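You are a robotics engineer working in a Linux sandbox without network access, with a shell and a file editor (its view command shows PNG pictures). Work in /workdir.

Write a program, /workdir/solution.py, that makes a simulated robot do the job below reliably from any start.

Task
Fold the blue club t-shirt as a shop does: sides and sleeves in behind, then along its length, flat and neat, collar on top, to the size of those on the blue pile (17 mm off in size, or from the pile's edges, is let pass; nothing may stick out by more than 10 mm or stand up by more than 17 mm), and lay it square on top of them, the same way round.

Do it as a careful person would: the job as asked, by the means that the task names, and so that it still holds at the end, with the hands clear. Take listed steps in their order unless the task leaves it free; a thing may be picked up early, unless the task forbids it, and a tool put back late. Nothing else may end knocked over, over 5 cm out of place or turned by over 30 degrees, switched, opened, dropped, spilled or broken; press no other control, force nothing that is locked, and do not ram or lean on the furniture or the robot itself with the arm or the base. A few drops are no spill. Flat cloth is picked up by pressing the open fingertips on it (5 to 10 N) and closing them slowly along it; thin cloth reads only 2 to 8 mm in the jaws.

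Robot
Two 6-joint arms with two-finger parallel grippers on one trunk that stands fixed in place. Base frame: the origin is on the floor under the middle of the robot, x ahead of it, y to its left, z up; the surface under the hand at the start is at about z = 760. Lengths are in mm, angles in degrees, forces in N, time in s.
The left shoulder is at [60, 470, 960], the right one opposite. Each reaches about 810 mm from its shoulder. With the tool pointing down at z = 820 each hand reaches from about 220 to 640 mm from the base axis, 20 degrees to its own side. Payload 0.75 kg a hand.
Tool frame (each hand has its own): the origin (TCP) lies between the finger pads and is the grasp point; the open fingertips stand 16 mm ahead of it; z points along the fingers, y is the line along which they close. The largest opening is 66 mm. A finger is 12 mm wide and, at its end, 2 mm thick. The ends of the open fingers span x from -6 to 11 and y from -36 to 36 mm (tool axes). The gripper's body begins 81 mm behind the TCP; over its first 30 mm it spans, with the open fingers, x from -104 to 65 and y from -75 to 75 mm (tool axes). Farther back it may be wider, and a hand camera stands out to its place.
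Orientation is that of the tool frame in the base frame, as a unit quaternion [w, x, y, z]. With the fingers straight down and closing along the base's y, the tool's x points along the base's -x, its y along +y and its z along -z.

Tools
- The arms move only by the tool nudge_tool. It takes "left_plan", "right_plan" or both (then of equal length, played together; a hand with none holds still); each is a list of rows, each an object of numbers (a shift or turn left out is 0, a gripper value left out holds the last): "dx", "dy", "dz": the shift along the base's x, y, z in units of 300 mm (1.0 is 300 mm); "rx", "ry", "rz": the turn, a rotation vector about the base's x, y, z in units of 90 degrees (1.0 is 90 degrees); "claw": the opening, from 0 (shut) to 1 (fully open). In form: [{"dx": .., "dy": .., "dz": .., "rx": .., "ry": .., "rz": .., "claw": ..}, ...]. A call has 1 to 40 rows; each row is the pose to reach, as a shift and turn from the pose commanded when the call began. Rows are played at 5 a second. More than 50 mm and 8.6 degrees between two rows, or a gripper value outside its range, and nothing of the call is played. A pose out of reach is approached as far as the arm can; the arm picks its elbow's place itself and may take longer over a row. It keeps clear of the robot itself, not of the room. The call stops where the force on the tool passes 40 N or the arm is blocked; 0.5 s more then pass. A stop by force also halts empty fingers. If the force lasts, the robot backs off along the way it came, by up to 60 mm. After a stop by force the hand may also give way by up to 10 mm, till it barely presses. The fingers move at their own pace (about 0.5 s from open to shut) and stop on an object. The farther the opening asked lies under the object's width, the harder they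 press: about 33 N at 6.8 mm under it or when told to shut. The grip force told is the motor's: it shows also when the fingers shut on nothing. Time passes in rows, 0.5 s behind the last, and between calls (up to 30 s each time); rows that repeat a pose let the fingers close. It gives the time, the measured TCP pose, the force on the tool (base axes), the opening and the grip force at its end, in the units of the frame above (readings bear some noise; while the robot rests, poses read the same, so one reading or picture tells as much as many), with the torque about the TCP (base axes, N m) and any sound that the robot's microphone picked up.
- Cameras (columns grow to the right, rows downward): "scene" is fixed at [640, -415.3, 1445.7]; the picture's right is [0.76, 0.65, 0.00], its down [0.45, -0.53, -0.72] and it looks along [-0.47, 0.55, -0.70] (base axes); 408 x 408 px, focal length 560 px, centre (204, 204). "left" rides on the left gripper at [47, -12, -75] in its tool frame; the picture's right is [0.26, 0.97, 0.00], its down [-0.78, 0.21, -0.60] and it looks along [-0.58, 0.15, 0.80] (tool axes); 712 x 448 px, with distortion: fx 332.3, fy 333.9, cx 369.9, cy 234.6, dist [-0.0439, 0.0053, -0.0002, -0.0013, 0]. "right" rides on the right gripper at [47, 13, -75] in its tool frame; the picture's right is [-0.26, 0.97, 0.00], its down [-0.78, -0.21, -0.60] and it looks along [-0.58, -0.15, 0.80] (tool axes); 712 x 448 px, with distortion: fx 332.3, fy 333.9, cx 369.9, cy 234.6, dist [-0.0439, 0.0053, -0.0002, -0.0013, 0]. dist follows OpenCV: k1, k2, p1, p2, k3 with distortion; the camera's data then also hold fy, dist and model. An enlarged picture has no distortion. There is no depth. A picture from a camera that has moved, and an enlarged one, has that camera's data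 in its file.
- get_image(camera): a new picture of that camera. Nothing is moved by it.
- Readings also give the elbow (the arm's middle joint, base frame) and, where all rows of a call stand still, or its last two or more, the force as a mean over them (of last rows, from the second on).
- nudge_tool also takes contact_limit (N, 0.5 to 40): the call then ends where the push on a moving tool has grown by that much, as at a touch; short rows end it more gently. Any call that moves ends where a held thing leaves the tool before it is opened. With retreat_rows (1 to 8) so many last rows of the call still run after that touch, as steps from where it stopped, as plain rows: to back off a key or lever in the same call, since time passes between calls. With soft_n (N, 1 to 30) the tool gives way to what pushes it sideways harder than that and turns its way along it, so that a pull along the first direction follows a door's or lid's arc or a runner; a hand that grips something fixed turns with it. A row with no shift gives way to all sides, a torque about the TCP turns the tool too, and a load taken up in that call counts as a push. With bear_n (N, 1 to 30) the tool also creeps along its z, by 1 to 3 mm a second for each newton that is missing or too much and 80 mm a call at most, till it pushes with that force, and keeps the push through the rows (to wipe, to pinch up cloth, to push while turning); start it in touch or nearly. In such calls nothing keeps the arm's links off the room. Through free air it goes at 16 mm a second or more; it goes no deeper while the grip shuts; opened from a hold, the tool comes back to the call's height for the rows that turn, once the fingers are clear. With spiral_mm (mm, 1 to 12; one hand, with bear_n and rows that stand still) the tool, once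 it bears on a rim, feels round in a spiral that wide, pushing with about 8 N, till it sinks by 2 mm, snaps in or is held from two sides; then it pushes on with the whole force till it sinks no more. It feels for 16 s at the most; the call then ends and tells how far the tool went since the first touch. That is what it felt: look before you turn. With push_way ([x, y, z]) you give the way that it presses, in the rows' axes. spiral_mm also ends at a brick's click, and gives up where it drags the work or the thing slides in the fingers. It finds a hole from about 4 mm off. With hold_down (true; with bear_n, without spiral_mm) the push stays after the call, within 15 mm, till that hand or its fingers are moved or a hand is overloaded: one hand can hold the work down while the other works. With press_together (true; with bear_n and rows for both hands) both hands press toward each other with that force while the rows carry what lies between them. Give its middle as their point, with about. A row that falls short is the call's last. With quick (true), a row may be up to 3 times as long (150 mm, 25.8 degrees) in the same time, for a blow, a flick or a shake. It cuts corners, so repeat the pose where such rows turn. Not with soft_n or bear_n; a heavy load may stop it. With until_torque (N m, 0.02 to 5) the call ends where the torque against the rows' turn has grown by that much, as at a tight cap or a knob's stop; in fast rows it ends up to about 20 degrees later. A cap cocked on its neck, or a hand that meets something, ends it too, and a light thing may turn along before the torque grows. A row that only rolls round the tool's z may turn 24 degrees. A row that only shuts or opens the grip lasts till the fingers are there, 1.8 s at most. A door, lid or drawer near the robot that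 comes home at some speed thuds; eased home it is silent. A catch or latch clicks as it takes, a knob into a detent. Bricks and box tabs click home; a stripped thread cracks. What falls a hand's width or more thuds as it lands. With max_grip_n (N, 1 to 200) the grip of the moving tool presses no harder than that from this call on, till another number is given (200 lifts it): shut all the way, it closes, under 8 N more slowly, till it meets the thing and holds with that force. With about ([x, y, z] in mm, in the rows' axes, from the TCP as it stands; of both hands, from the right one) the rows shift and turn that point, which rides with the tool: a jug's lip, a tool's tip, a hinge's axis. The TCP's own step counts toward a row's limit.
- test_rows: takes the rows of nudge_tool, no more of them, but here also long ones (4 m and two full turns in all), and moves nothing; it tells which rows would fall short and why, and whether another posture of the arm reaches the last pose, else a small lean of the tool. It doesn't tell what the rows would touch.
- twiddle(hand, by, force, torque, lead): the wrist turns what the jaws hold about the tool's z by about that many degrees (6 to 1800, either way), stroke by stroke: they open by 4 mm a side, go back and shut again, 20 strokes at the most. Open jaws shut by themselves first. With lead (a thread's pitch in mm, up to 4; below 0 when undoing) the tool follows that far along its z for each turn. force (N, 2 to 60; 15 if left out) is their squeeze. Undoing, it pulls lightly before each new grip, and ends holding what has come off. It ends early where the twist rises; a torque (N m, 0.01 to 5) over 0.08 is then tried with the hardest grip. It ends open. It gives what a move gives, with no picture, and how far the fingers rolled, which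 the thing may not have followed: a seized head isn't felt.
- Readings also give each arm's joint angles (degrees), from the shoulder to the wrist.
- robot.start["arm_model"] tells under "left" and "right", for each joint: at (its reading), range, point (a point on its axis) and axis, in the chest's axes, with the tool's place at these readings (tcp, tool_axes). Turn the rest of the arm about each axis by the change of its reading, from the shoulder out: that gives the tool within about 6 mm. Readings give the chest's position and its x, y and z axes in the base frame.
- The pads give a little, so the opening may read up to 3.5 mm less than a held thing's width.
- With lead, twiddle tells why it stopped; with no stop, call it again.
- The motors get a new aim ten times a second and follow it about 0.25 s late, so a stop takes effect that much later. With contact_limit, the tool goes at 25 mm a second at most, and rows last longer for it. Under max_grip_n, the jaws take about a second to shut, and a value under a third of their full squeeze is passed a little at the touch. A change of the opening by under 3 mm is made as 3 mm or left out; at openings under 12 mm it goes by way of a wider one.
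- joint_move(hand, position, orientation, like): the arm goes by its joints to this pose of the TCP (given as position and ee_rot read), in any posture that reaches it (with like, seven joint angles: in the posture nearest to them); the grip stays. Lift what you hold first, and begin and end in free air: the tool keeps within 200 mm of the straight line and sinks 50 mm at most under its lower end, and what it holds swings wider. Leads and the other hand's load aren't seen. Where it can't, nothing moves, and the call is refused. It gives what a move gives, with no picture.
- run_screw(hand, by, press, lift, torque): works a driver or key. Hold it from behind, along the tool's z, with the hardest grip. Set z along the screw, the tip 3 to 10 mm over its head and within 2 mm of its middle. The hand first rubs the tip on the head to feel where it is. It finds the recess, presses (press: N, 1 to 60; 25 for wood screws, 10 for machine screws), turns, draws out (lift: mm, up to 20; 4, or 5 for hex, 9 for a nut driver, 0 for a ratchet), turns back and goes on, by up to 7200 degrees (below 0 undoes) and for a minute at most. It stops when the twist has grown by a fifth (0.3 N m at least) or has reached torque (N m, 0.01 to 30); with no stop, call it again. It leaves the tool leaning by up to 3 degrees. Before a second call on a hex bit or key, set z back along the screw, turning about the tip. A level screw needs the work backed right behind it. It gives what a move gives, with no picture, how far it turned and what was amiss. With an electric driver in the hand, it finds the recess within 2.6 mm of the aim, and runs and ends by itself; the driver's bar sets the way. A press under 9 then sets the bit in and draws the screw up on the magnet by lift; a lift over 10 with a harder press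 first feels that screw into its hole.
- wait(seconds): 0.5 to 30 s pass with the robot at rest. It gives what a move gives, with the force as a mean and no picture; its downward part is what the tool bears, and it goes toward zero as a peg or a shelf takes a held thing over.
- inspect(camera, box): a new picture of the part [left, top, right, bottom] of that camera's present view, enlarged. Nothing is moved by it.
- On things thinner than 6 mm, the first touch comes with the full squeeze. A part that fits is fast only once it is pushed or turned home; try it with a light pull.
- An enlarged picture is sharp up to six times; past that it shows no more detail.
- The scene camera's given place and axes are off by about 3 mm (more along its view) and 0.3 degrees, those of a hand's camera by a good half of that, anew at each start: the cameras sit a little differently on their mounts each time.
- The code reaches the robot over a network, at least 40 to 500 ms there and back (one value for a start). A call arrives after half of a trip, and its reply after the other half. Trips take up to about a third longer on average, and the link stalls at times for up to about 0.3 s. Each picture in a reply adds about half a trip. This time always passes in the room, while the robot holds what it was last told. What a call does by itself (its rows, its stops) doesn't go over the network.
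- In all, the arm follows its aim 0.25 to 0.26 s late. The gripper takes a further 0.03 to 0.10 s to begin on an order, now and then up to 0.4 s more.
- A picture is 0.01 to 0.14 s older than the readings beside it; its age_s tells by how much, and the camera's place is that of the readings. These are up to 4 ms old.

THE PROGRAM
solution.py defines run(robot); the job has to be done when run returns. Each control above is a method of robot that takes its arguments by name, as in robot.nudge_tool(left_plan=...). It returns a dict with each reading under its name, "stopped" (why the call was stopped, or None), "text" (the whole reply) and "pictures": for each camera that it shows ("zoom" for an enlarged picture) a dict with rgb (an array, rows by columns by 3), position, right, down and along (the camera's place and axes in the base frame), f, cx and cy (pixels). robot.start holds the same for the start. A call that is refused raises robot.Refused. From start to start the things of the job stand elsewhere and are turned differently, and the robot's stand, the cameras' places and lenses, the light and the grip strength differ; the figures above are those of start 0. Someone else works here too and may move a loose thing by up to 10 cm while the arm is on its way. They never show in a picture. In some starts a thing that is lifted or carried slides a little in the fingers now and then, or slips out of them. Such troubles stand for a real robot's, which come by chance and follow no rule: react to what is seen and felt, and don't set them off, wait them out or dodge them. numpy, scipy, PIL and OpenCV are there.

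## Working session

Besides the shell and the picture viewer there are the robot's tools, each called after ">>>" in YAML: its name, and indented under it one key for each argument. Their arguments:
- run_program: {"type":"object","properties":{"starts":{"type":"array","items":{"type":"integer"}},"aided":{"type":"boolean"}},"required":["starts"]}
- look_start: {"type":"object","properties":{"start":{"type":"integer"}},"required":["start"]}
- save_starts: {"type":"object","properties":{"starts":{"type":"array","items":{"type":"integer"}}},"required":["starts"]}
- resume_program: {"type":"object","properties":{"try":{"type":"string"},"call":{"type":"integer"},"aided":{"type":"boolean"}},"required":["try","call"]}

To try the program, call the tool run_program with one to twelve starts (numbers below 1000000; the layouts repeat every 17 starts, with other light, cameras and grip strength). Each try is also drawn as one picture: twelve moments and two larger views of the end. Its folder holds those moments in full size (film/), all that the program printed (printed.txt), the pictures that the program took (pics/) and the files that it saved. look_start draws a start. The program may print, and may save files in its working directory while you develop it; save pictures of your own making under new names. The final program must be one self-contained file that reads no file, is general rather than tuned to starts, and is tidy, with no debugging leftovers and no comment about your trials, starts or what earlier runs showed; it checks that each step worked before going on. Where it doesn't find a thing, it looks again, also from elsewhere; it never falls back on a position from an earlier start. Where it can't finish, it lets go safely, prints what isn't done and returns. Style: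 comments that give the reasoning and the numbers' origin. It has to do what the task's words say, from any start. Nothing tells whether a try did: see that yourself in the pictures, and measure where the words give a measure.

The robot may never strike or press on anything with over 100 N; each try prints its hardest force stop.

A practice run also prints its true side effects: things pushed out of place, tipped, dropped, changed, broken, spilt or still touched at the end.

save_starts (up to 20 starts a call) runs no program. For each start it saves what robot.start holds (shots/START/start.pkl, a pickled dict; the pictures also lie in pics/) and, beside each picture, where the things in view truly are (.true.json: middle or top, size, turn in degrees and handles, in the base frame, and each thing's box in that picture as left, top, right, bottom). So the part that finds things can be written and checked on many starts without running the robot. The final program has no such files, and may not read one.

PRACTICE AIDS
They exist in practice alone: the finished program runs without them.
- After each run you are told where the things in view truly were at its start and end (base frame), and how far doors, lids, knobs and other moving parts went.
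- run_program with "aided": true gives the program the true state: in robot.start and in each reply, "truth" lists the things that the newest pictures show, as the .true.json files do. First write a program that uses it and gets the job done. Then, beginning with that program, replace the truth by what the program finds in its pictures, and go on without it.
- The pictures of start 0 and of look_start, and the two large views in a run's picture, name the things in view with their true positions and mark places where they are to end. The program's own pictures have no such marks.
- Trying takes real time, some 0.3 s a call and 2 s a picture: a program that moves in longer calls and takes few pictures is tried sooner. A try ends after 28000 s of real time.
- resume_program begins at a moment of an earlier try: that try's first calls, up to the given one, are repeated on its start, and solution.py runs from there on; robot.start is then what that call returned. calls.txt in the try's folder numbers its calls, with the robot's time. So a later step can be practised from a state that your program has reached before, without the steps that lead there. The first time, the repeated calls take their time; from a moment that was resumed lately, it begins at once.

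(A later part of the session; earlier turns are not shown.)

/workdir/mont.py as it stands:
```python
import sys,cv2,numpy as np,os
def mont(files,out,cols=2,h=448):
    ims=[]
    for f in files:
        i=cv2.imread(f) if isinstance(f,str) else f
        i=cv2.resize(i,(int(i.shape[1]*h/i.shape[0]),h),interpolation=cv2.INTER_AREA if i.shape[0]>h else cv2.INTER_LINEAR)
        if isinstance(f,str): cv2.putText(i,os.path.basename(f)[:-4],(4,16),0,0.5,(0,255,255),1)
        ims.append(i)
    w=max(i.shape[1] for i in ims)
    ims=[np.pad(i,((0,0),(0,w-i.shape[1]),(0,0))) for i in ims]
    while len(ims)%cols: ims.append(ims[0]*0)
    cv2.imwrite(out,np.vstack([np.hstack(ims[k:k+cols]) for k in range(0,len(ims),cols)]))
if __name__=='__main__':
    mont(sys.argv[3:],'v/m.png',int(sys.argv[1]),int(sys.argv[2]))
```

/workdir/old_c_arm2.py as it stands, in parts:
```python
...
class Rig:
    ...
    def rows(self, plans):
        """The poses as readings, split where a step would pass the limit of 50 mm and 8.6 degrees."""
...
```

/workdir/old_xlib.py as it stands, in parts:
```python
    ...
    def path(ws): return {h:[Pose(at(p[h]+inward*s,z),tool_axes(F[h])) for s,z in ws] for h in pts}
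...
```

>>> run_program:
  starts: [0,1,2,3,5,7,8,9,12,13,15,16]
  aided: true

```text
start 0: the program ran to its end; ended at 342 s after 137 calls; force stops 0; side effects: none; picture: runs/029_start0/film.png
truly, at the start (base frame, mm): blue club t-shirt middle [469.0, 9.0, 782.0], its own corners (two of the hem, then the upper outer ends) [[516.0, 38.0, 763.0], [466.0, 3.0, 762.0], [429.0, 66.0, 761.0], [527.0, -99.0, 762.0]], the middle of its top edge [428.0, -32.0, 762.0], 22% lying open; folded club t-shirt middle [572.0, 216.0, 791.0], turned -89.0 degrees; folded club t-shirt middle [582.0, 219.0, 770.0], turned -92.0 degrees
truly, at the end (base frame, mm): blue club t-shirt middle [434.0, -215.0, 769.0], its own corners (two of the hem, then the upper outer ends) [[362.0, 2.0, 772.0], [517.0, 15.0, 762.0], [610.0, -307.0, 761.0], [440.0, -344.0, 774.0]], the middle of its top edge [397.0, -398.0, 761.0], 57% lying open; folded club t-shirt middle [572.0, 216.0, 791.0], turned -89.0 degrees; folded club t-shirt middle [582.0, 219.0, 770.0], turned -92.0 degrees

start 1: the program ran to its end; ended at 323 s after 132 calls; force stops 0; side effects: none; picture: runs/029_start1/film.png
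truly, at the start (base frame, mm): blue club t-shirt middle [395.0, 77.0, 782.0], its own corners (two of the hem, then the upper outer ends) [[450.0, 80.0, 763.0], [389.0, 73.0, 762.0], [389.0, 147.0, 761.0], [392.0, -46.0, 761.0]], the middle of its top edge [340.0, 62.0, 762.0], 22% lying open; folded club t-shirt middle [445.0, 362.0, 791.0], turned -61.0 degrees; folded club t-shirt middle [451.0, 366.0, 770.0], turned -64.0 degrees
truly, at the end (base frame, mm): blue club t-shirt middle [345.0, -199.0, 767.0], its own corners (two of the hem, then the upper outer ends) [[290.0, 67.0, 765.0], [487.0, -101.0, 762.0], [398.0, -384.0, 766.0], [501.0, -163.0, 770.0]], the middle of its top edge [349.0, -376.0, 771.0], 55% lying open; folded club t-shirt middle [445.0, 362.0, 791.0], turned -61.0 degrees

start 2: the program ran to its end; ended at 327 s after 132 calls; force stops 0; side effects: none; picture: runs/029_start2/film.png
truly, at the start (base frame, mm): blue club t-shirt middle [405.0, 153.0, 782.0], its own corners (two of the hem, then the upper outer ends) [[442.0, 194.0, 763.0], [404.0, 146.0, 762.0], [351.0, 196.0, 761.0], [492.0, 65.0, 762.0]], the middle of its top edge [377.0, 102.0, 762.0], 22% lying open; folded club t-shirt middle [506.0, 416.0, 791.0], turned -65.0 degrees; folded club t-shirt middle [513.0, 422.0, 770.0], turned -68.0 degrees; stringing awl middle [746.0, 617.0, 766.0], turned 70.0 degrees; string hook middle [753.0, 553.0, 765.0], turned 96.0 degrees
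truly, at the end (base frame, mm): blue club t-shirt middle [349.0, -200.0, 766.0], its own corners (two of the hem, then the upper outer ends) [[275.0, 68.0, 765.0], [455.0, -152.0, 761.0], [257.0, -437.0, 761.0], [549.0, -101.0, 765.0]], the middle of its top edge [440.0, -338.0, 762.0], 64% lying open

start 3: the program ran to its end; ended at 318 s after 132 calls; force stops 0; side effects: none; picture: runs/029_start3/film.png
truly, at the start (base frame, mm): blue club t-shirt middle [435.0, 150.0, 782.0], its own corners (two of the hem, then the upper outer ends) [[485.0, 175.0, 763.0], [431.0, 145.0, 762.0], [401.0, 211.0, 761.0], [481.0, 36.0, 762.0]], the middle of its top edge [390.0, 114.0, 762.0], 22% lying open; folded club t-shirt middle [452.0, 416.0, 791.0], turned -92.0 degrees; folded club t-shirt middle [462.0, 417.0, 770.0], turned -94.0 degrees
truly, at the end (base frame, mm): blue club t-shirt middle [388.0, -191.0, 771.0], its own corners (two of the hem, then the upper outer ends) [[309.0, 72.0, 766.0], [506.0, -103.0, 762.0], [375.0, -342.0, 778.0], [559.0, -153.0, 767.0]], the middle of its top edge [404.0, -364.0, 762.0], 49% lying open

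start 5: the program ran to its end; ended at 363 s after 159 calls; force stops 0; side effects: none; picture: runs/029_start5/film.png
truly, at the start (base frame, mm): blue club t-shirt middle [409.0, 146.0, 782.0], its own corners (two of the hem, then the upper outer ends) [[457.0, 174.0, 763.0], [406.0, 140.0, 762.0], [371.0, 204.0, 761.0], [464.0, 36.0, 762.0]], the middle of its top edge [367.0, 107.0, 762.0], 22% lying open; folded club t-shirt middle [492.0, 453.0, 791.0], turned -86.0 degrees; folded club t-shirt middle [504.0, 459.0, 770.0], turned -89.0 degrees
truly, at the end (base frame, mm): blue club t-shirt middle [343.0, -208.0, 769.0], its own corners (two of the hem, then the upper outer ends) [[489.0, -77.0, 762.0], [281.0, 55.0, 762.0], [389.0, -242.0, 767.0], [423.0, -390.0, 769.0]], the middle of its top edge [323.0, -373.0, 769.0], 55% lying open

start 7: the program ran to its end; ended at 51 s after 19 calls; force stops 0; side effects: none; picture: runs/029_start7/film.png
truly, at the start (base frame, mm): blue club t-shirt middle [445.0, -115.0, 782.0], its own corners (two of the hem, then the upper outer ends) [[493.0, -87.0, 763.0], [442.0, -121.0, 762.0], [407.0, -57.0, 761.0], [501.0, -225.0, 762.0]], the middle of its top edge [403.0, -154.0, 762.0], 22% lying open; folded club t-shirt middle [476.0, 192.0, 791.0], turned -103.0 degrees; folded club t-shirt middle [485.0, 191.0, 770.0], turned -106.0 degrees
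truly, at the end (base frame, mm): blue club t-shirt middle [434.0, 16.0, 784.0], its own corners (two of the hem, then the upper outer ends) [[446.0, 69.0, 762.0], [406.0, 78.0, 761.0], [322.0, 46.0, 761.0], [514.0, 48.0, 761.0]], the middle of its top edge [411.0, -22.0, 762.0], 24% lying open; folded club t-shirt middle [476.0, 192.0, 791.0], turned -103.0 degrees; folded club t-shirt middle [485.0, 191.0, 770.0], turned -106.0 degrees

start 8: the program ran to its end; ended at 331 s after 122 calls; force stops 0; side effects: none; picture: runs/029_start8/film.png
truly, at the start (base frame, mm): blue club t-shirt middle [418.0, -125.0, 782.0], its own corners (two of the hem, then the upper outer ends) [[468.0, -101.0, 763.0], [414.0, -131.0, 762.0], [385.0, -63.0, 761.0], [464.0, -239.0, 762.0]], the middle of its top edge [373.0, -161.0, 762.0], 22% lying open; folded club t-shirt middle [517.0, 263.0, 791.0], turned -73.0 degrees; folded club t-shirt middle [527.0, 274.0, 770.0], turned -76.0 degrees
truly, at the end (base frame, mm): blue club t-shirt middle [390.0, -163.0, 765.0], its own corners (two of the hem, then the upper outer ends) [[516.0, 72.0, 762.0], [262.0, 51.0, 775.0], [339.0, -291.0, 780.0], [620.0, -264.0, 762.0]], the middle of its top edge [381.0, -358.0, 762.0], 87% lying open; folded club t-shirt middle [517.0, 263.0, 791.0], turned -73.0 degrees

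start 9: the program ran to its end; ended at 342 s after 144 calls; force stops 1, the hardest at 40 N; side effects: none; picture: runs/029_start9/film.png
truly, at the start (base frame, mm): blue club t-shirt middle [441.0, -71.0, 782.0], its own corners (two of the hem, then the upper outer ends) [[494.0, -59.0, 763.0], [435.0, -76.0, 762.0], [422.0, -4.0, 761.0], [459.0, -193.0, 762.0]], the middle of its top edge [388.0, -96.0, 762.0], 22% lying open; folded club t-shirt middle [474.0, 309.0, 791.0], turned -114.0 degrees; folded club t-shirt middle [483.0, 314.0, 770.0], turned -116.0 degrees
truly, at the end (base frame, mm): blue club t-shirt middle [394.0, -111.0, 773.0], its own corners (two of the hem, then the upper outer ends) [[394.0, -325.0, 763.0], [335.0, -286.0, 762.0], [413.0, 56.0, 767.0], [555.0, -109.0, 768.0]], the middle of its top edge [385.0, 48.0, 778.0], 46% lying open; folded club t-shirt middle [474.0, 309.0, 791.0], turned -114.0 degrees; folded club t-shirt middle [483.0, 314.0, 770.0], turned -116.0 degrees

start 12: the program ran to its end; ended at 320 s after 114 calls; force stops 0; side effects: none; picture: runs/029_start12/film.png
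truly, at the start (base frame, mm): blue club t-shirt middle [456.0, -50.0, 782.0], its own corners (two of the hem, then the upper outer ends) [[507.0, -28.0, 763.0], [451.0, -55.0, 762.0], [425.0, 13.0, 761.0], [495.0, -166.0, 762.0]], the middle of its top edge [409.0, -83.0, 762.0], 22% lying open; folded club t-shirt middle [488.0, 257.0, 791.0], turned -72.0 degrees; folded club t-shirt middle [497.0, 267.0, 770.0], turned -74.0 degrees
truly, at the end (base frame, mm): blue club t-shirt middle [444.0, -208.0, 769.0], its own corners (two of the hem, then the upper outer ends) [[539.0, 23.0, 762.0], [369.0, 5.0, 770.0], [433.0, -343.0, 767.0], [624.0, -308.0, 766.0]], the middle of its top edge [390.0, -401.0, 762.0], 57% lying open; folded club t-shirt middle [488.0, 257.0, 791.0], turned -72.0 degrees; folded club t-shirt middle [497.0, 267.0, 770.0], turned -74.0 degrees

start 13: the program ran to its end; ended at 109 s after 47 calls; force stops 0; side effects: none; picture: runs/029_start13/film.png
truly, at the start (base frame, mm): blue club t-shirt middle [498.0, 87.0, 782.0], its own corners (two of the hem, then the upper outer ends) [[543.0, 119.0, 763.0], [495.0, 80.0, 762.0], [455.0, 141.0, 761.0], [563.0, -18.0, 762.0]], the middle of its top edge [460.0, 44.0, 762.0], 22% lying open; folded club t-shirt middle [594.0, 359.0, 791.0], turned -64.0 degrees; folded club t-shirt middle [601.0, 364.0, 770.0], turned -67.0 degrees
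truly, at the end (base frame, mm): blue club t-shirt middle [472.0, -85.0, 777.0], its own corners (two of the hem, then the upper outer ends) [[471.0, -338.0, 761.0], [487.0, -126.0, 762.0], [514.0, 163.0, 766.0], [456.0, -201.0, 761.0]], the middle of its top edge [510.0, 32.0, 762.0], 27% lying open; folded club t-shirt middle [594.0, 359.0, 791.0], turned -64.0 degrees

start 15: the program crashed; ended at 112 s after 44 calls; force stops 0; side effects: none; picture: runs/029_start15/film.png
truly, at the start (base frame, mm): blue club t-shirt middle [538.0, -133.0, 782.0], its own corners (two of the hem, then the upper outer ends) [[593.0, -128.0, 763.0], [532.0, -137.0, 762.0], [529.0, -63.0, 761.0], [539.0, -256.0, 762.0]], the middle of its top edge [483.0, -150.0, 762.0], 22% lying open; folded club t-shirt middle [566.0, 253.0, 791.0], turned -95.0 degrees; folded club t-shirt middle [576.0, 251.0, 770.0], turned -98.0 degrees
truly, at the end (base frame, mm): blue club t-shirt middle [631.0, -320.0, 779.0], its own corners (two of the hem, then the upper outer ends) [[559.0, -338.0, 762.0], [651.0, -60.0, 764.0], [723.0, -282.0, 775.0], [705.0, -365.0, 770.0]], the middle of its top edge [618.0, -476.0, 765.0], 29% lying open; folded club t-shirt middle [566.0, 253.0, 791.0], turned -95.0 degrees; folded club t-shirt middle [576.0, 251.0, 770.0], turned -98.0 degrees
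   ~~~~~~~~~~~^^^^^^^^^^^^^^^^^^^^^^^^^^^^^^^^^^^^^^^^^^^^^^^^^^^^^^^^^^^^^^^^^^^
  File "solution.py", line 636, in go
    self.play({hand: [row[hand] for row in rows + rows[-1:] * stay] for hand in last})
    ~~~~~~~~~^^^^^^^^^^^^^^^^^^^^^^^^^^^^^^^^^^^^^^^^^^^^^^^^^^^^^^^^^^^^^^^^^^^^^^^^^
  File "solution.py", line 595, in play
    raise Trouble("a move has failed: %s" % trouble)
<run_path>.Trouble: a move has failed: the right arm fell short

During handling of the above exception, another exception occurred:

Traceback (most recent call last):
  File "solution.py", line 1017, in put_down
    self.rig.go(*({hand: arms[hand].upright(np.r_[(tip + shift)[:2], z]) for hand, tip in tips.items()}
    ~~~~~~~~~~~^^^^^^^^^^^^^^^^^^^^^^^^^^^^^^^^^^^^^^^^^^^^^^^^^^^^^^^^^^^^^^^^^^^^^^^^^^^^^^^^^^^^^^^^
  File "solution.py", line 636, in go
    self.play({hand: [row[hand] for row in rows + rows[-1:] * stay] for hand in last})
    ~~~~~~~~~^^^^^^^^^^^^^^^^^^^^^^^^^^^^^^^^^^^^^^^^^^^^^^^^^^^^^^^^^^^^^^^^^^^^^^^^^
  File "solution.py", line 595, in play
    raise Trouble("a move has failed: %s" % trouble)
<run_path>.Trouble: a move has failed: the right arm fell short

During handling of the above exception, another exception occurred:

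Traceback (most recent call last):
  File "solution.py", line 1575, in run
    print('TROUBLE',e); b.put_down(); b.survey(); snapshot(b,'trouble')
                        ~~~~~~~~~~^^
  File "solution.py", line 1020, in put_down
    self.let_go(HANDS, 40.0)
    ~~~~~~~~~~~^^^^^^^^^^^^^
  File "solution.py", line 1006, in let_go
    self.rig.go({hand: self.rig.pose(hand).shifted(UP * 90) for hand in hands})
    ~~~~~~~~~~~^^^^^^^^^^^^^^^^^^^^^^^^^^^^^^^^^^^^^^^^^^^^^^^^^^^^^^^^^^^^^^^^
  File "solution.py", line 636, in go
    self.play({hand: [row[hand] for row in rows + rows[-1:] * stay] for hand in last})
    ~~~~~~~~~^^^^^^^^^^^^^^^^^^^^^^^^^^^^^^^^^^^^^^^^^^^^^^^^^^^^^^^^^^^^^^^^^^^^^^^^^
  File "solution.py", line 595, in play
    raise Trouble("a move has failed: %s" % trouble)
<run_path>.Trouble: a move has failed: the right arm fell short

start 16: the program ran to its end; ended at 313 s after 110 calls; force stops 0; side effects: none; picture: runs/029_start16/film.png
truly, at the start (base frame, mm): blue club t-shirt middle [414.0, 24.0, 782.0], its own corners (two of the hem, then the upper outer ends) [[463.0, 50.0, 763.0], [410.0, 18.0, 762.0], [378.0, 84.0, 761.0], [464.0, -88.0, 762.0]], the middle of its top edge [370.0, -13.0, 762.0], 22% lying open; folded club t-shirt middle [532.0, 238.0, 791.0], turned -116.0 degrees; folded club t-shirt middle [541.0, 242.0, 770.0], turned -119.0 degrees
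truly, at the end (base frame, mm): blue club t-shirt middle [428.0, -175.0, 765.0], its own corners (two of the hem, then the upper outer ends) [[557.0, 66.0, 762.0], [296.0, 43.0, 777.0], [379.0, -313.0, 765.0], [653.0, -268.0, 762.0]], the middle of its top edge [418.0, -365.0, 763.0], 86% lying open; folded club t-shirt middle [532.0, 238.0, 791.0], turned -116.0 degrees; folded club t-shirt middle [541.0, 242.0, 770.0], turned -119.0 degrees
```

```bash
cd /workdir; for d in $(ls -d runs/029_start* | sort -V); do echo "$d: $(grep -h '^variant\|^b[0-9]*_[a-z]* truth\|TROUBLE\|^strip truth\|^packet truth\|^stacked corners\|^wiped corners' $d/log.txt | sed 's/ truth.*//; s/ corners.*//' | tr '\n' ' ')"; done
```

```text
runs/029_start0: variant 45 52 46 b0_line b0_open b1_line b1_open b2_line b2_open b3_turn b4_turn TROUBLE the shirt could not be spread out 
runs/029_start1: variant 25 34 44 b0_line b0_open b1_line b1_open b2_line b2_open b3_line b3_open TROUBLE the shirt could not be spread out 
runs/029_start2: variant 25 32 38 b0_line b0_open b1_line b1_open b2_line b2_open b3_line b3_open TROUBLE the shirt could not be spread out 
runs/029_start3: variant 45 52 46 b0_line b0_open b1_line b1_open b2_line b2_open b3_line b3_open TROUBLE the shirt could not be spread out 
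runs/029_start5: variant 25 34 44 b0_line b0_open b1_line b1_open b2_line b2_open b3_line b3_open b4_line b4_open TROUBLE the shirt could not be spread out 
runs/029_start7: variant 25 32 38 TROUBLE a move has failed: stopped in row 4 (right hand): the held thing left the tool; the commanded pose is now the measured one 
runs/029_start8: variant 45 52 46 b0_line b0_open b1_line b1_open b2_turn b3_turn TROUBLE the shirt could not be spread out 
runs/029_start9: variant 25 34 44 b0_line b0_open b1_line TROUBLE a move has failed: stopped in row 8 (right hand): the force on the tool passed its limit at 40 N (the readings are from after the stop); the commanded pose is now the measured one b1_trouble b2_line b2_open TROUBLE the cloth has slipped from the right hand b3_trouble b4_line b4_open TROUBLE the shirt could not be spread out 
runs/029_start12: variant 25 32 38 b0_line b0_open b1_line b1_open b2_turn b3_turn TROUBLE the shirt could not be spread out 
runs/029_start13: variant 45 52 46 b0_line TROUBLE a move has failed: the right arm fell short 
runs/029_start15: variant 25 34 44 b0_line TROUBLE a move has failed: the right arm fell short 
runs/029_start16: variant 25 32 38 b0_line b0_open b1_line b1_open b2_turn b3_turn TROUBLE the shirt could not be spread out 
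```

```bash
cd /workdir; cat > seq.py <<'EOF'
import sys,glob,os,cv2,numpy as np,re
run=sys.argv[1]; ks=sys.argv[3:]; h=int(sys.argv[2]); rows=[]
for k in ks:
    fs=sorted([f for f in glob.glob(f'runs/{run}_start{k}/*.png') if os.path.exists(f[:-4]+'.views') and 'stacked' not in f and 'wiped' not in f],key=os.path.getmtime)
    names=[l.split()[0] for l in open(f'runs/{run}_start{k}/log.txt') if re.match(r'\S+ truth',l)]
    fs=[f'runs/{run}_start{k}/{n}.png' for n in names if n!='a_heap'] or fs
    ims=[]
    for f in fs:
        i=cv2.imread(f)[40:,90:620]; i=cv2.resize(i,(int(i.shape[1]*h/i.shape[0]),h),interpolation=cv2.INTER_AREA)
        cv2.putText(i,f'{k} '+os.path.basename(f)[:-4],(3,13),0,0.5,(0,255,255),2); ims.append(i)
    if ims: rows.append(np.hstack(ims))
w=max(r.shape[1] for r in rows)
cv2.imwrite('v/m.png',np.vstack([np.pad(r,((0,0),(0,w-r.shape[1]),(0,0))) for r in rows]))
EOF
python3 seq.py 029 165 0 1 2 3 5 8 12 16
```

```text
(no output)
```

View /workdir/v/m.png

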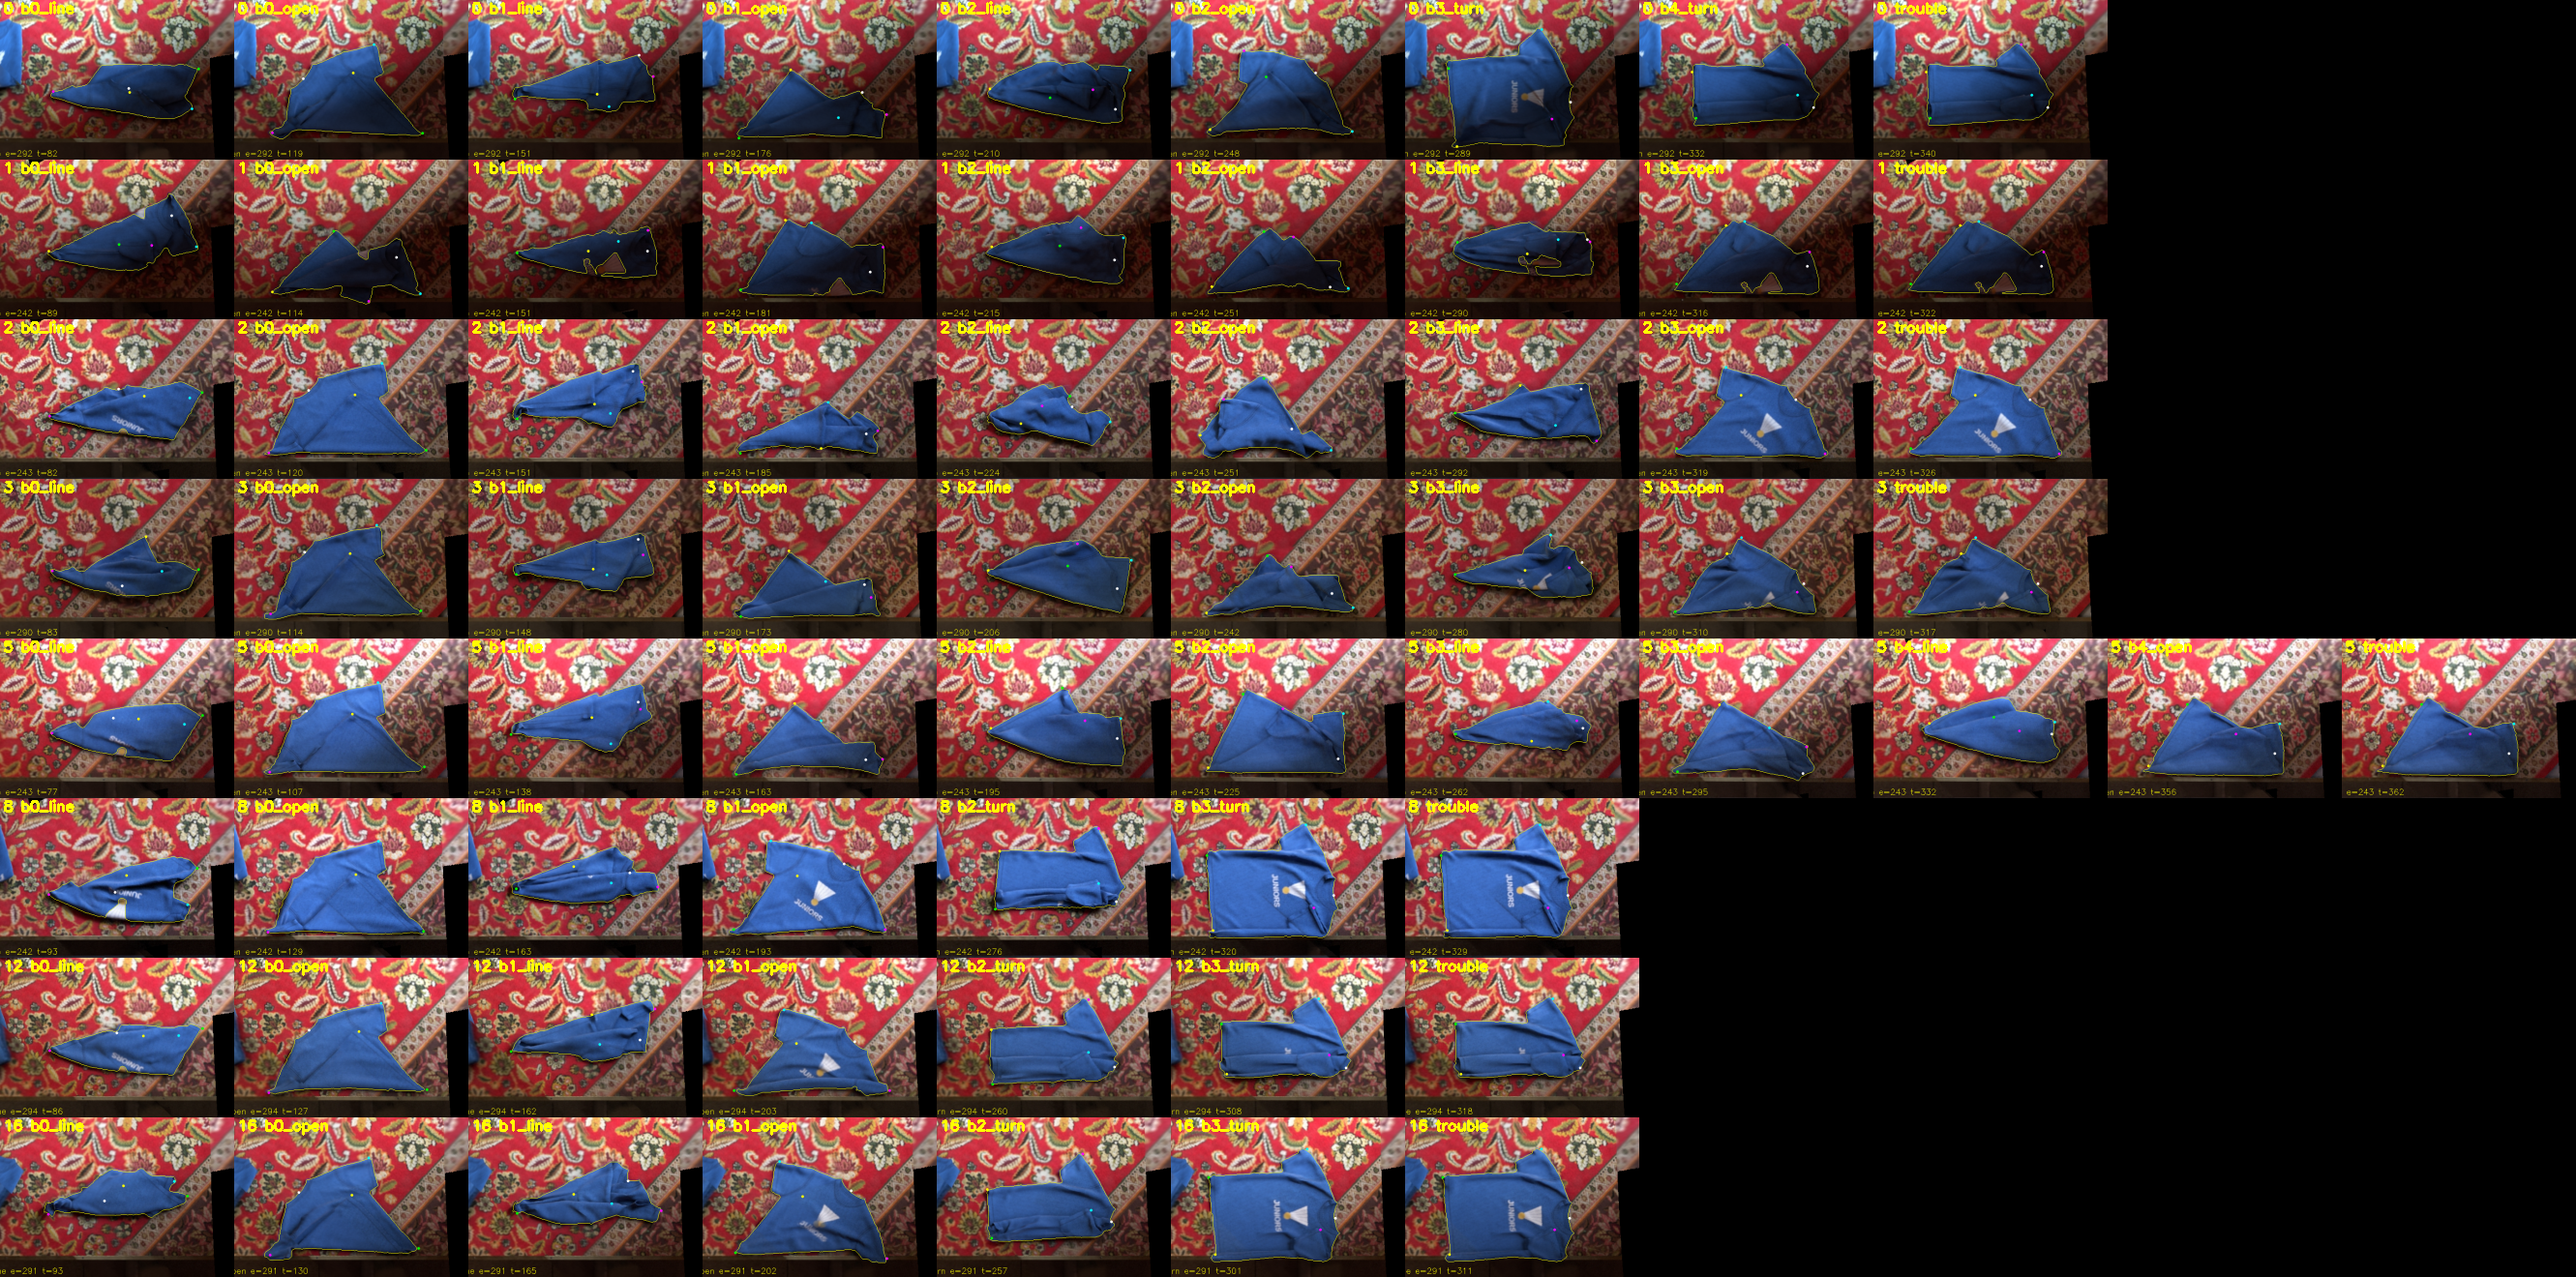

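```bash
cd /workdir; grep -H "DBG half\|DBG side hold\|DBG lowered" runs/029_start{0,8,12,16}/log.txt | cut -c6-260; for k in 13 15 7; do echo == $k; grep -B7 -m1 TROUBLE runs/029_start$k/log.txt | cut -c1-420; done; echo == 9;  grep -B6 "TROUBLE" runs/029_start9/log.txt | cut -c1-380 | head -16; python3 mont.py 4 330 runs/029_start0/b4_turn.png runs/029_start{8,12,16}/b2_turn.png runs/029_start{0,8,12,16}/z_over.png runs/029_start{0,1,2,3,5,8,12,16}/a_heap.png
```

```text
029_start0/log.txt:DBG side hold [ 37.9 364.1] [173.4 148.4] [ 12. 368.]
029_start0/log.txt:DBG side hold [ 11.5 366.1] [137.5 148.7] [ 12. 368.]
029_start0/log.txt:DBG lowered {'left': (array([-1.4,  0.4, -0.9]), 2.9, -90, 0), 'right': (array([ 0.6,  2.1, -0.1]), 2.2, 90, 0)}
029_start0/log.txt:DBG half 4.3 False [384.   12.6] 269 [47. 47.] 0
029_start8/log.txt:DBG side hold [ 10.  362.9] [159.4 149.3] [ 12. 368.]
029_start8/log.txt:DBG lowered {'left': (array([-2.1,  2.9, -6.6]), 1.5, -90, 0), 'right': (array([0.2, 2.5, 1.6]), 3.1, -90, 0)}
029_start8/log.txt:DBG half 5.1 False [380.7 -18.3] 267 [47. 47.] 0
029_start8/log.txt:DBG side hold [ 10.6 363.6] [142.6 148.8] [ 12. 368.]
029_start12/log.txt:DBG side hold [ 28.4 363.5] [153.9 148.2] [ 12. 368.]
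029_start12/log.txt:DBG lowered {'left': (array([-1.3,  0.7, -2.8]), 3.1, -90, 0), 'right': (array([-4.4, -0.2, -1.4]), 1.9, -90, 0)}
029_start12/log.txt:DBG half 4.3 True [367.2   0.3] 272 [47. 47.] 0
029_start12/log.txt:DBG side hold [  7.8 364.5] [144.3 151.8] [ 12. 368.]
029_start12/log.txt:DBG lowered {'left': (array([-2.7,  3.4, -2.2]), 3.1, -90, 0), 'right': (array([ 1.2,  1.7, -0.2]), 1.9, 90, 0)}
029_start12/log.txt:DBG half 4.5 True [391.   19.4] 269 [47. 47.] 0
029_start16/log.txt:DBG side hold [ 13.5 365.9] [147.5 149.8] [ 12. 368.]
029_start16/log.txt:DBG lowered {'left': (array([ 0.8, -1.7, -1. ]), 3.2, -90, 0), 'right': (array([-1.4,  0.3, -0.3]), 1.6, -90, 0)}
029_start16/log.txt:DBG half 4.4 False [365.3   6.6] 274 [47. 47.] 0
029_start16/log.txt:DBG side hold [  4.6 363.2] [138.2 150.1] [ 12. 368.]
== 13
   #36 t=85.5 real=1 n=2  l:[474.1, 26.6, 795.4] w=36.0 F=[-3.0, 3.2, 2.0] r:[556.9, -467.1, 810.0] w=35.6 F=[-2.0, 0.8, 2.4] 
   #37 t=86.6 real=2 n=2  l:[477.5, 26.2, 788.7] w=36.0 F=[-13.0, 12.9, 1.4] r:[555.1, -467.2, 796.5] w=35.6 F=[-10.8, 0.2, 1.3] 
   #38 t=87.6 real=4 n=2  l:[478.8, 24.5, 771.5] w=36.0 F=[-13.7, 12.5, 3.7] r:[558.7, -467.7, 779.5] w=35.6 F=[-10.8, 0.1, 3.9] 
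   #39 t=89.6 real=12 n=1  l:[480.1, 23.5, 771.3] w=2.2 F=[-12.2, 12.7, 3.5] r:[559.4, -467.9, 779.4] w=2.9 F=[-5.6, 0.4, 2.4] 
DBG pinch {'left': (array([ 1.7, -0.9,  1.1]), 2.2, -95, 12), 'right': (array([ 0.1, -0.1,  1. ]), 2.9, -70, 0)}
   #40 t=93.4 real=24 n=15  l:[699.4, 60.3, 1109.7] w=2.2 F=[-16.2, 11.9, -3.4] r:[709.7, -435.8, 1132.8] w=2.9 F=[-11.0, -0.9, -5.1] 
   #41 t=96.6 real=20 n=39  l:[320.2, 307.0, 1109.1] w=2.2 F=[3.9, -2.4, 2.2] r:[294.9, -193.7, 1115.3] w=2.9 F=[-1.6, -6.1, -4.2] left hand out of reach, approached as far as the arm can: row 10 (row 10: the arm can't take that pose from this posture; short by 30.0 mm and 0.0 degrees)
TROUBLE a move has failed: the right arm fell short
== 15
   #36 t=94.0 real=1 n=2  l:[484.4, 22.6, 802.5] w=36.2 F=[-6.0, 4.7, 2.0] r:[501.7, -465.9, 812.2] w=35.8 F=[1.1, 1.1, 2.8] 
   #37 t=95.1 real=2 n=2  l:[485.2, 22.0, 795.1] w=36.2 F=[-13.2, 12.8, 1.4] r:[497.6, -466.9, 796.9] w=35.8 F=[-4.3, -0.3, 1.2] 
   #38 t=96.2 real=3 n=2  l:[486.8, 20.5, 779.8] w=36.2 F=[-13.8, 12.1, 2.4] r:[498.6, -466.9, 778.7] w=35.5 F=[-8.1, 1.1, 5.5] 
   #39 t=101.9 real=46 n=1  l:[488.1, 19.7, 779.4] w=2.4 F=[-1.3, 1.0, 1.5] r:[500.6, -467.7, 778.7] w=3.4 F=[-3.2, 1.1, 3.2] 
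DBG pinch {'left': (array([ 0.8, -0.3,  1.7]), 2.4, -86, 12), 'right': (array([ 0.1, -0.2,  1.1]), 3.4, -73, 0)}
   #40 t=105.7 real=27 n=15  l:[708.8, 76.4, 1119.2] w=2.5 F=[-18.1, 8.8, -3.7] r:[709.8, -426.2, 1136.7] w=3.1 F=[-17.4, -1.5, -7.9] 
   #41 t=107.7 real=12 n=39  l:[645.6, 116.9, 1106.7] w=2.5 F=[12.3, -3.1, -3.4] r:[632.3, -374.6, 1125.8] w=3.1 F=[12.5, 1.8, 3.9] left hand out of reach, approached as far as the arm can: row 2 (row 2: the arm can't take that pose from this posture; short by 18.0 mm and 0.0 degrees)
TROUBLE a move has failed: the right arm fell short
== 7
   #9 t=30.5 real=4 n=1  r:[489.0, -217.6, 807.6] w=41.9 F=[0.7, 0.7, 3.6] 
   #10 t=31.8 real=6 n=2  r:[489.0, -219.8, 800.3] w=41.9 F=[-2.9, -1.5, 2.7] 
   #11 t=33.0 real=7 n=2  r:[489.0, -220.5, 781.6] w=42.2 F=[-10.0, -5.3, 5.7] 
   #12 t=34.8 real=18 n=1  r:[489.8, -220.0, 780.8] w=1.6 F=[-5.6, -3.7, 4.6] 
DBG pinch {'right': (array([-1.6, -2. ,  1.2]), 1.6, 91, 0)}
   #13 t=40.5 real=92 n=24  r:[391.1, 9.9, 1299.6] w=1.6 F=[-8.6, -11.5, -12.9] 
   #14 t=42.7 real=31 n=20  r:[397.4, -69.7, 1200.3] w=0.0 F=[1.2, 0.8, 2.9] stopped in row 4 (right hand): the held thing left the tool; the commanded pose is now the measured one
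TROUBLE a move has failed: stopped in row 4 (right hand): the held thing left the tool; the commanded pose is now the measured one
== 9
   #63 t=156.7 real=2 n=2  l:[451.5, 37.8, 804.0] w=35.9 F=[-8.3, 7.1, 1.9] r:[480.1, -417.1, 807.1] w=36.3 F=[1.2, 0.5, 3.8] 
   #64 t=157.8 real=3 n=2  l:[455.8, 33.5, 800.5] w=35.9 F=[-10.6, 10.6, 2.2] r:[475.7, -417.5, 796.0] w=36.3 F=[0.4, 1.0, 2.6] 
   #65 t=158.9 real=5 n=2  l:[457.3, 32.5, 780.4] w=35.9 F=[-11.9, 11.8, 2.3] r:[473.4, -417.9, 778.3] w=35.5 F=[-8.9, -0.4, 10.6] 
   #66 t=160.6 real=9 n=1  l:[457.8, 32.5, 780.6] w=3.3 F=[-10.7, 10.4, 2.0] r:[476.6, -417.4, 778.1] w=5.2 F=[-6.3, 1.0, 8.8] 
DBG pinch {'left': (array([ 1.3, -0.4,  1.6]), 3.3, -64, 4), 'right': (array([ 0.1, -0.8,  3.4]), 5.2, -66, 0)}
   #67 t=163.0 real=19 n=15  l:[520.2, 40.7, 939.7] w=3.3 F=[-9.1, 8.1, -1.8] r:[543.8, -417.5, 942.9] w=4.8 F=[4.7, 1.3, 1.3] stops so far: 1, the hardest at 40 N | stopped in row 8 (right hand): the force on the tool passed its limit at 40 N (the readings are from after the stop); the commanded pose is now the measured one
TROUBLE a move has failed: stopped in row 8 (right hand): the force on the tool passed its limit at 40 N (the readings are from after the stop); the commanded pose is now the measured one
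--
   #103 t=252.8 real=1 n=2  r:[292.2, 79.1, 792.0] w=42.2 F=[-1.9, -1.8, 2.4] stops so far: 1, the hardest at 40 N
   #104 t=253.9 real=4 n=2  r:[293.7, 80.9, 787.9] w=42.2 F=[-7.2, -16.0, 2.0] stops so far: 1, the hardest at 40 N
   #105 t=255.0 real=4 n=2  r:[294.6, 81.7, 774.4] w=41.4 F=[-8.6, -21.0, 8.1] stops so far: 1, the hardest at 40 N
   #106 t=260.7 real=19 n=1  r:[287.5, 82.6, 774.3] w=18.9 F=[-4.4, -7.5, 11.4] stops so far: 1, the hardest at 40 N
DBG pinch {'right': (array([-5.1, -1. ,  1.3]), 18.9, 96, 8)}
   #107 t=266.6 real=26 n=26  r:[483.0, -525.1, 1316.1] w=0.0 F=[-10.1, 2.3, -14.4] stops so far: 1, the hardest at 40 N
TROUBLE the cloth has slipped from the right hand
--
```

View /workdir/v/m.png

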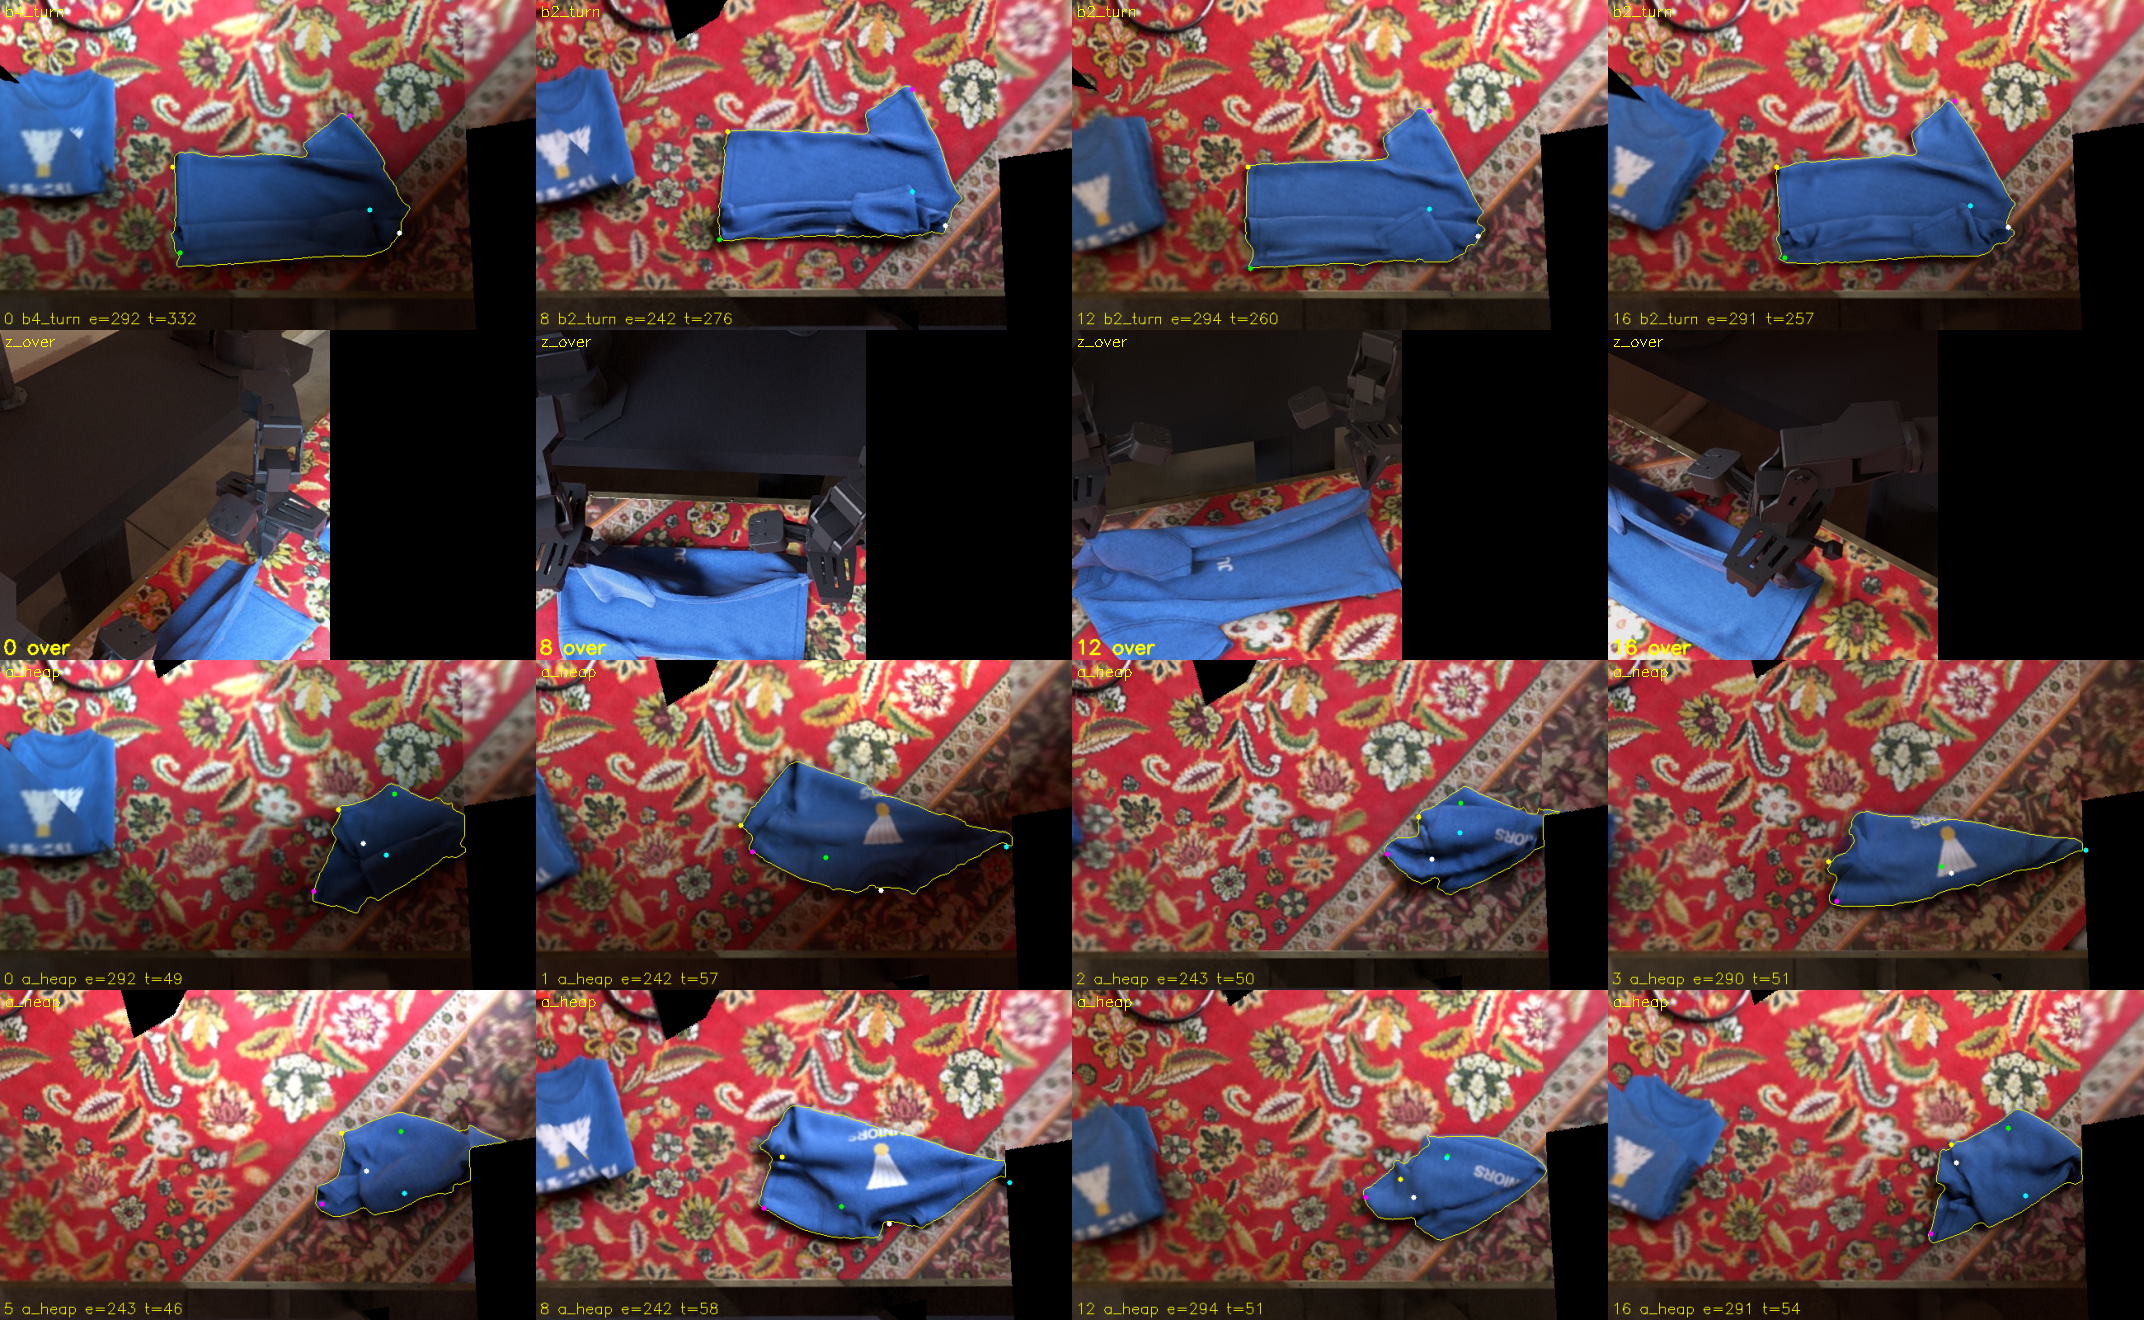

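```bash
cd /workdir; ls old/025; grep -n "def turn_over" -A42 runs/025_start1/solution.py | cut -c1-200; ls runs/025_start*/near*.png | head -30
```

```text
a_head.py
b_view.py
c_arm.py
d_sight.py
dbg.py
e_cloth.py
exp.py
f_fold.py
g_pile.py
runs/025_start1/near1.png
runs/025_start12/near1.png
runs/025_start14/near3.png
runs/025_start16/near2.png
runs/025_start16/near3.png
runs/025_start2/near3.png
runs/025_start3/near2.png
runs/025_start3/near3.png
runs/025_start5/near3.png
runs/025_start7/near4.png
runs/025_start7/near5.png
runs/025_start8/near2.png
runs/025_start8/near3.png
```

```bash
cd /workdir; grep -n "def \|^class" old/025/f_fold.py; sed -n '/def fold_near/,/def fold_far/p;/def lay_side/,/def /p' old/025/f_fold.py | cut -c1-220 | head -70; python3 mont.py 5 250 runs/025_start*/near*.png
```

```text
9:class Folder(Bench):
11:    def left_bound(self):
15:    def line_out(self, spot, leftward=False):
17:        def choose(sight):
26:    def open_out(self):
39:    def side_spots(self, frame, side):
48:    def side_stances(self, frame, side):
53:    def known_lies(self):
61:    def side_hold(self):
68:    def fold_near(self):
72:        def choose(sight):
92:    def near_fold(self, frame):
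98:    def fold_far(self):
112:    def strip(self, sight):
118:    def fold_hem(self):
120:        def choose(sight):
139:    def spread(self):
    def fold_near(self):
        """Hang the shirt by one side, lay it toward the robot, and turn that side back over it."""
        held = []

        def choose(sight):
            held[:] = self.side_hold() or (None, None)
            return self.side_stances(*held) if held[0] else {"left": None}

        self.take(choose, 34.0)
        lying, laid = held[0], Frame((max(self.edge + 117, 418.0), 15.0), -90)
        hold = Hold(self, lying)
        d, drop = hold.d - hold.d[0] + (12, 18), np.array([0, 87])
        print('DBG near hold', hold.d, hold.n, hold.ridges)
        between = Frame((lying((0, hold.n.mean())) + laid((0, 215))) / 2, -90 + wrap(lying.angle + 90) / 2)
        hold.move((lying, hold.d, hold.n, 60), (between, d, (hold.n - hold.n.mean()) / 2, 250 + drop / 2),
                  (laid, d, (215, 275), 415 + drop), stay=3)
        hold.move((laid, d, (215, 275), 385 + drop), (laid, d, 185, 290 + drop), (laid, d, -70, 65 + drop),
                  (laid, d, (-125, -180), (40, 125)), step=25)
        end = (laid, d, (-48, 36), self.low)
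        hold.move((laid, d, (-92, -85), (40, 95)), (laid, d, (-62, -5), (28, 55)), end, step=18)
        self.low = self.low
        hold.release(*end)
        self.survey()

    def near_fold(self, frame):
        """How far from the shirt's middle the near fold lies: at the hem, and at the sleeve's tip."""
        ds = np.arange(20.0, 380, 10)
        widths = [self.sight.reach(frame((d, -HALF_WIDTH)), -frame.axes[1], 45) + HALF_WIDTH for d in ds]
        return np.polyval(np.polyfit(ds, widths, 1), (12, 312))

    def fold_far(self):
```

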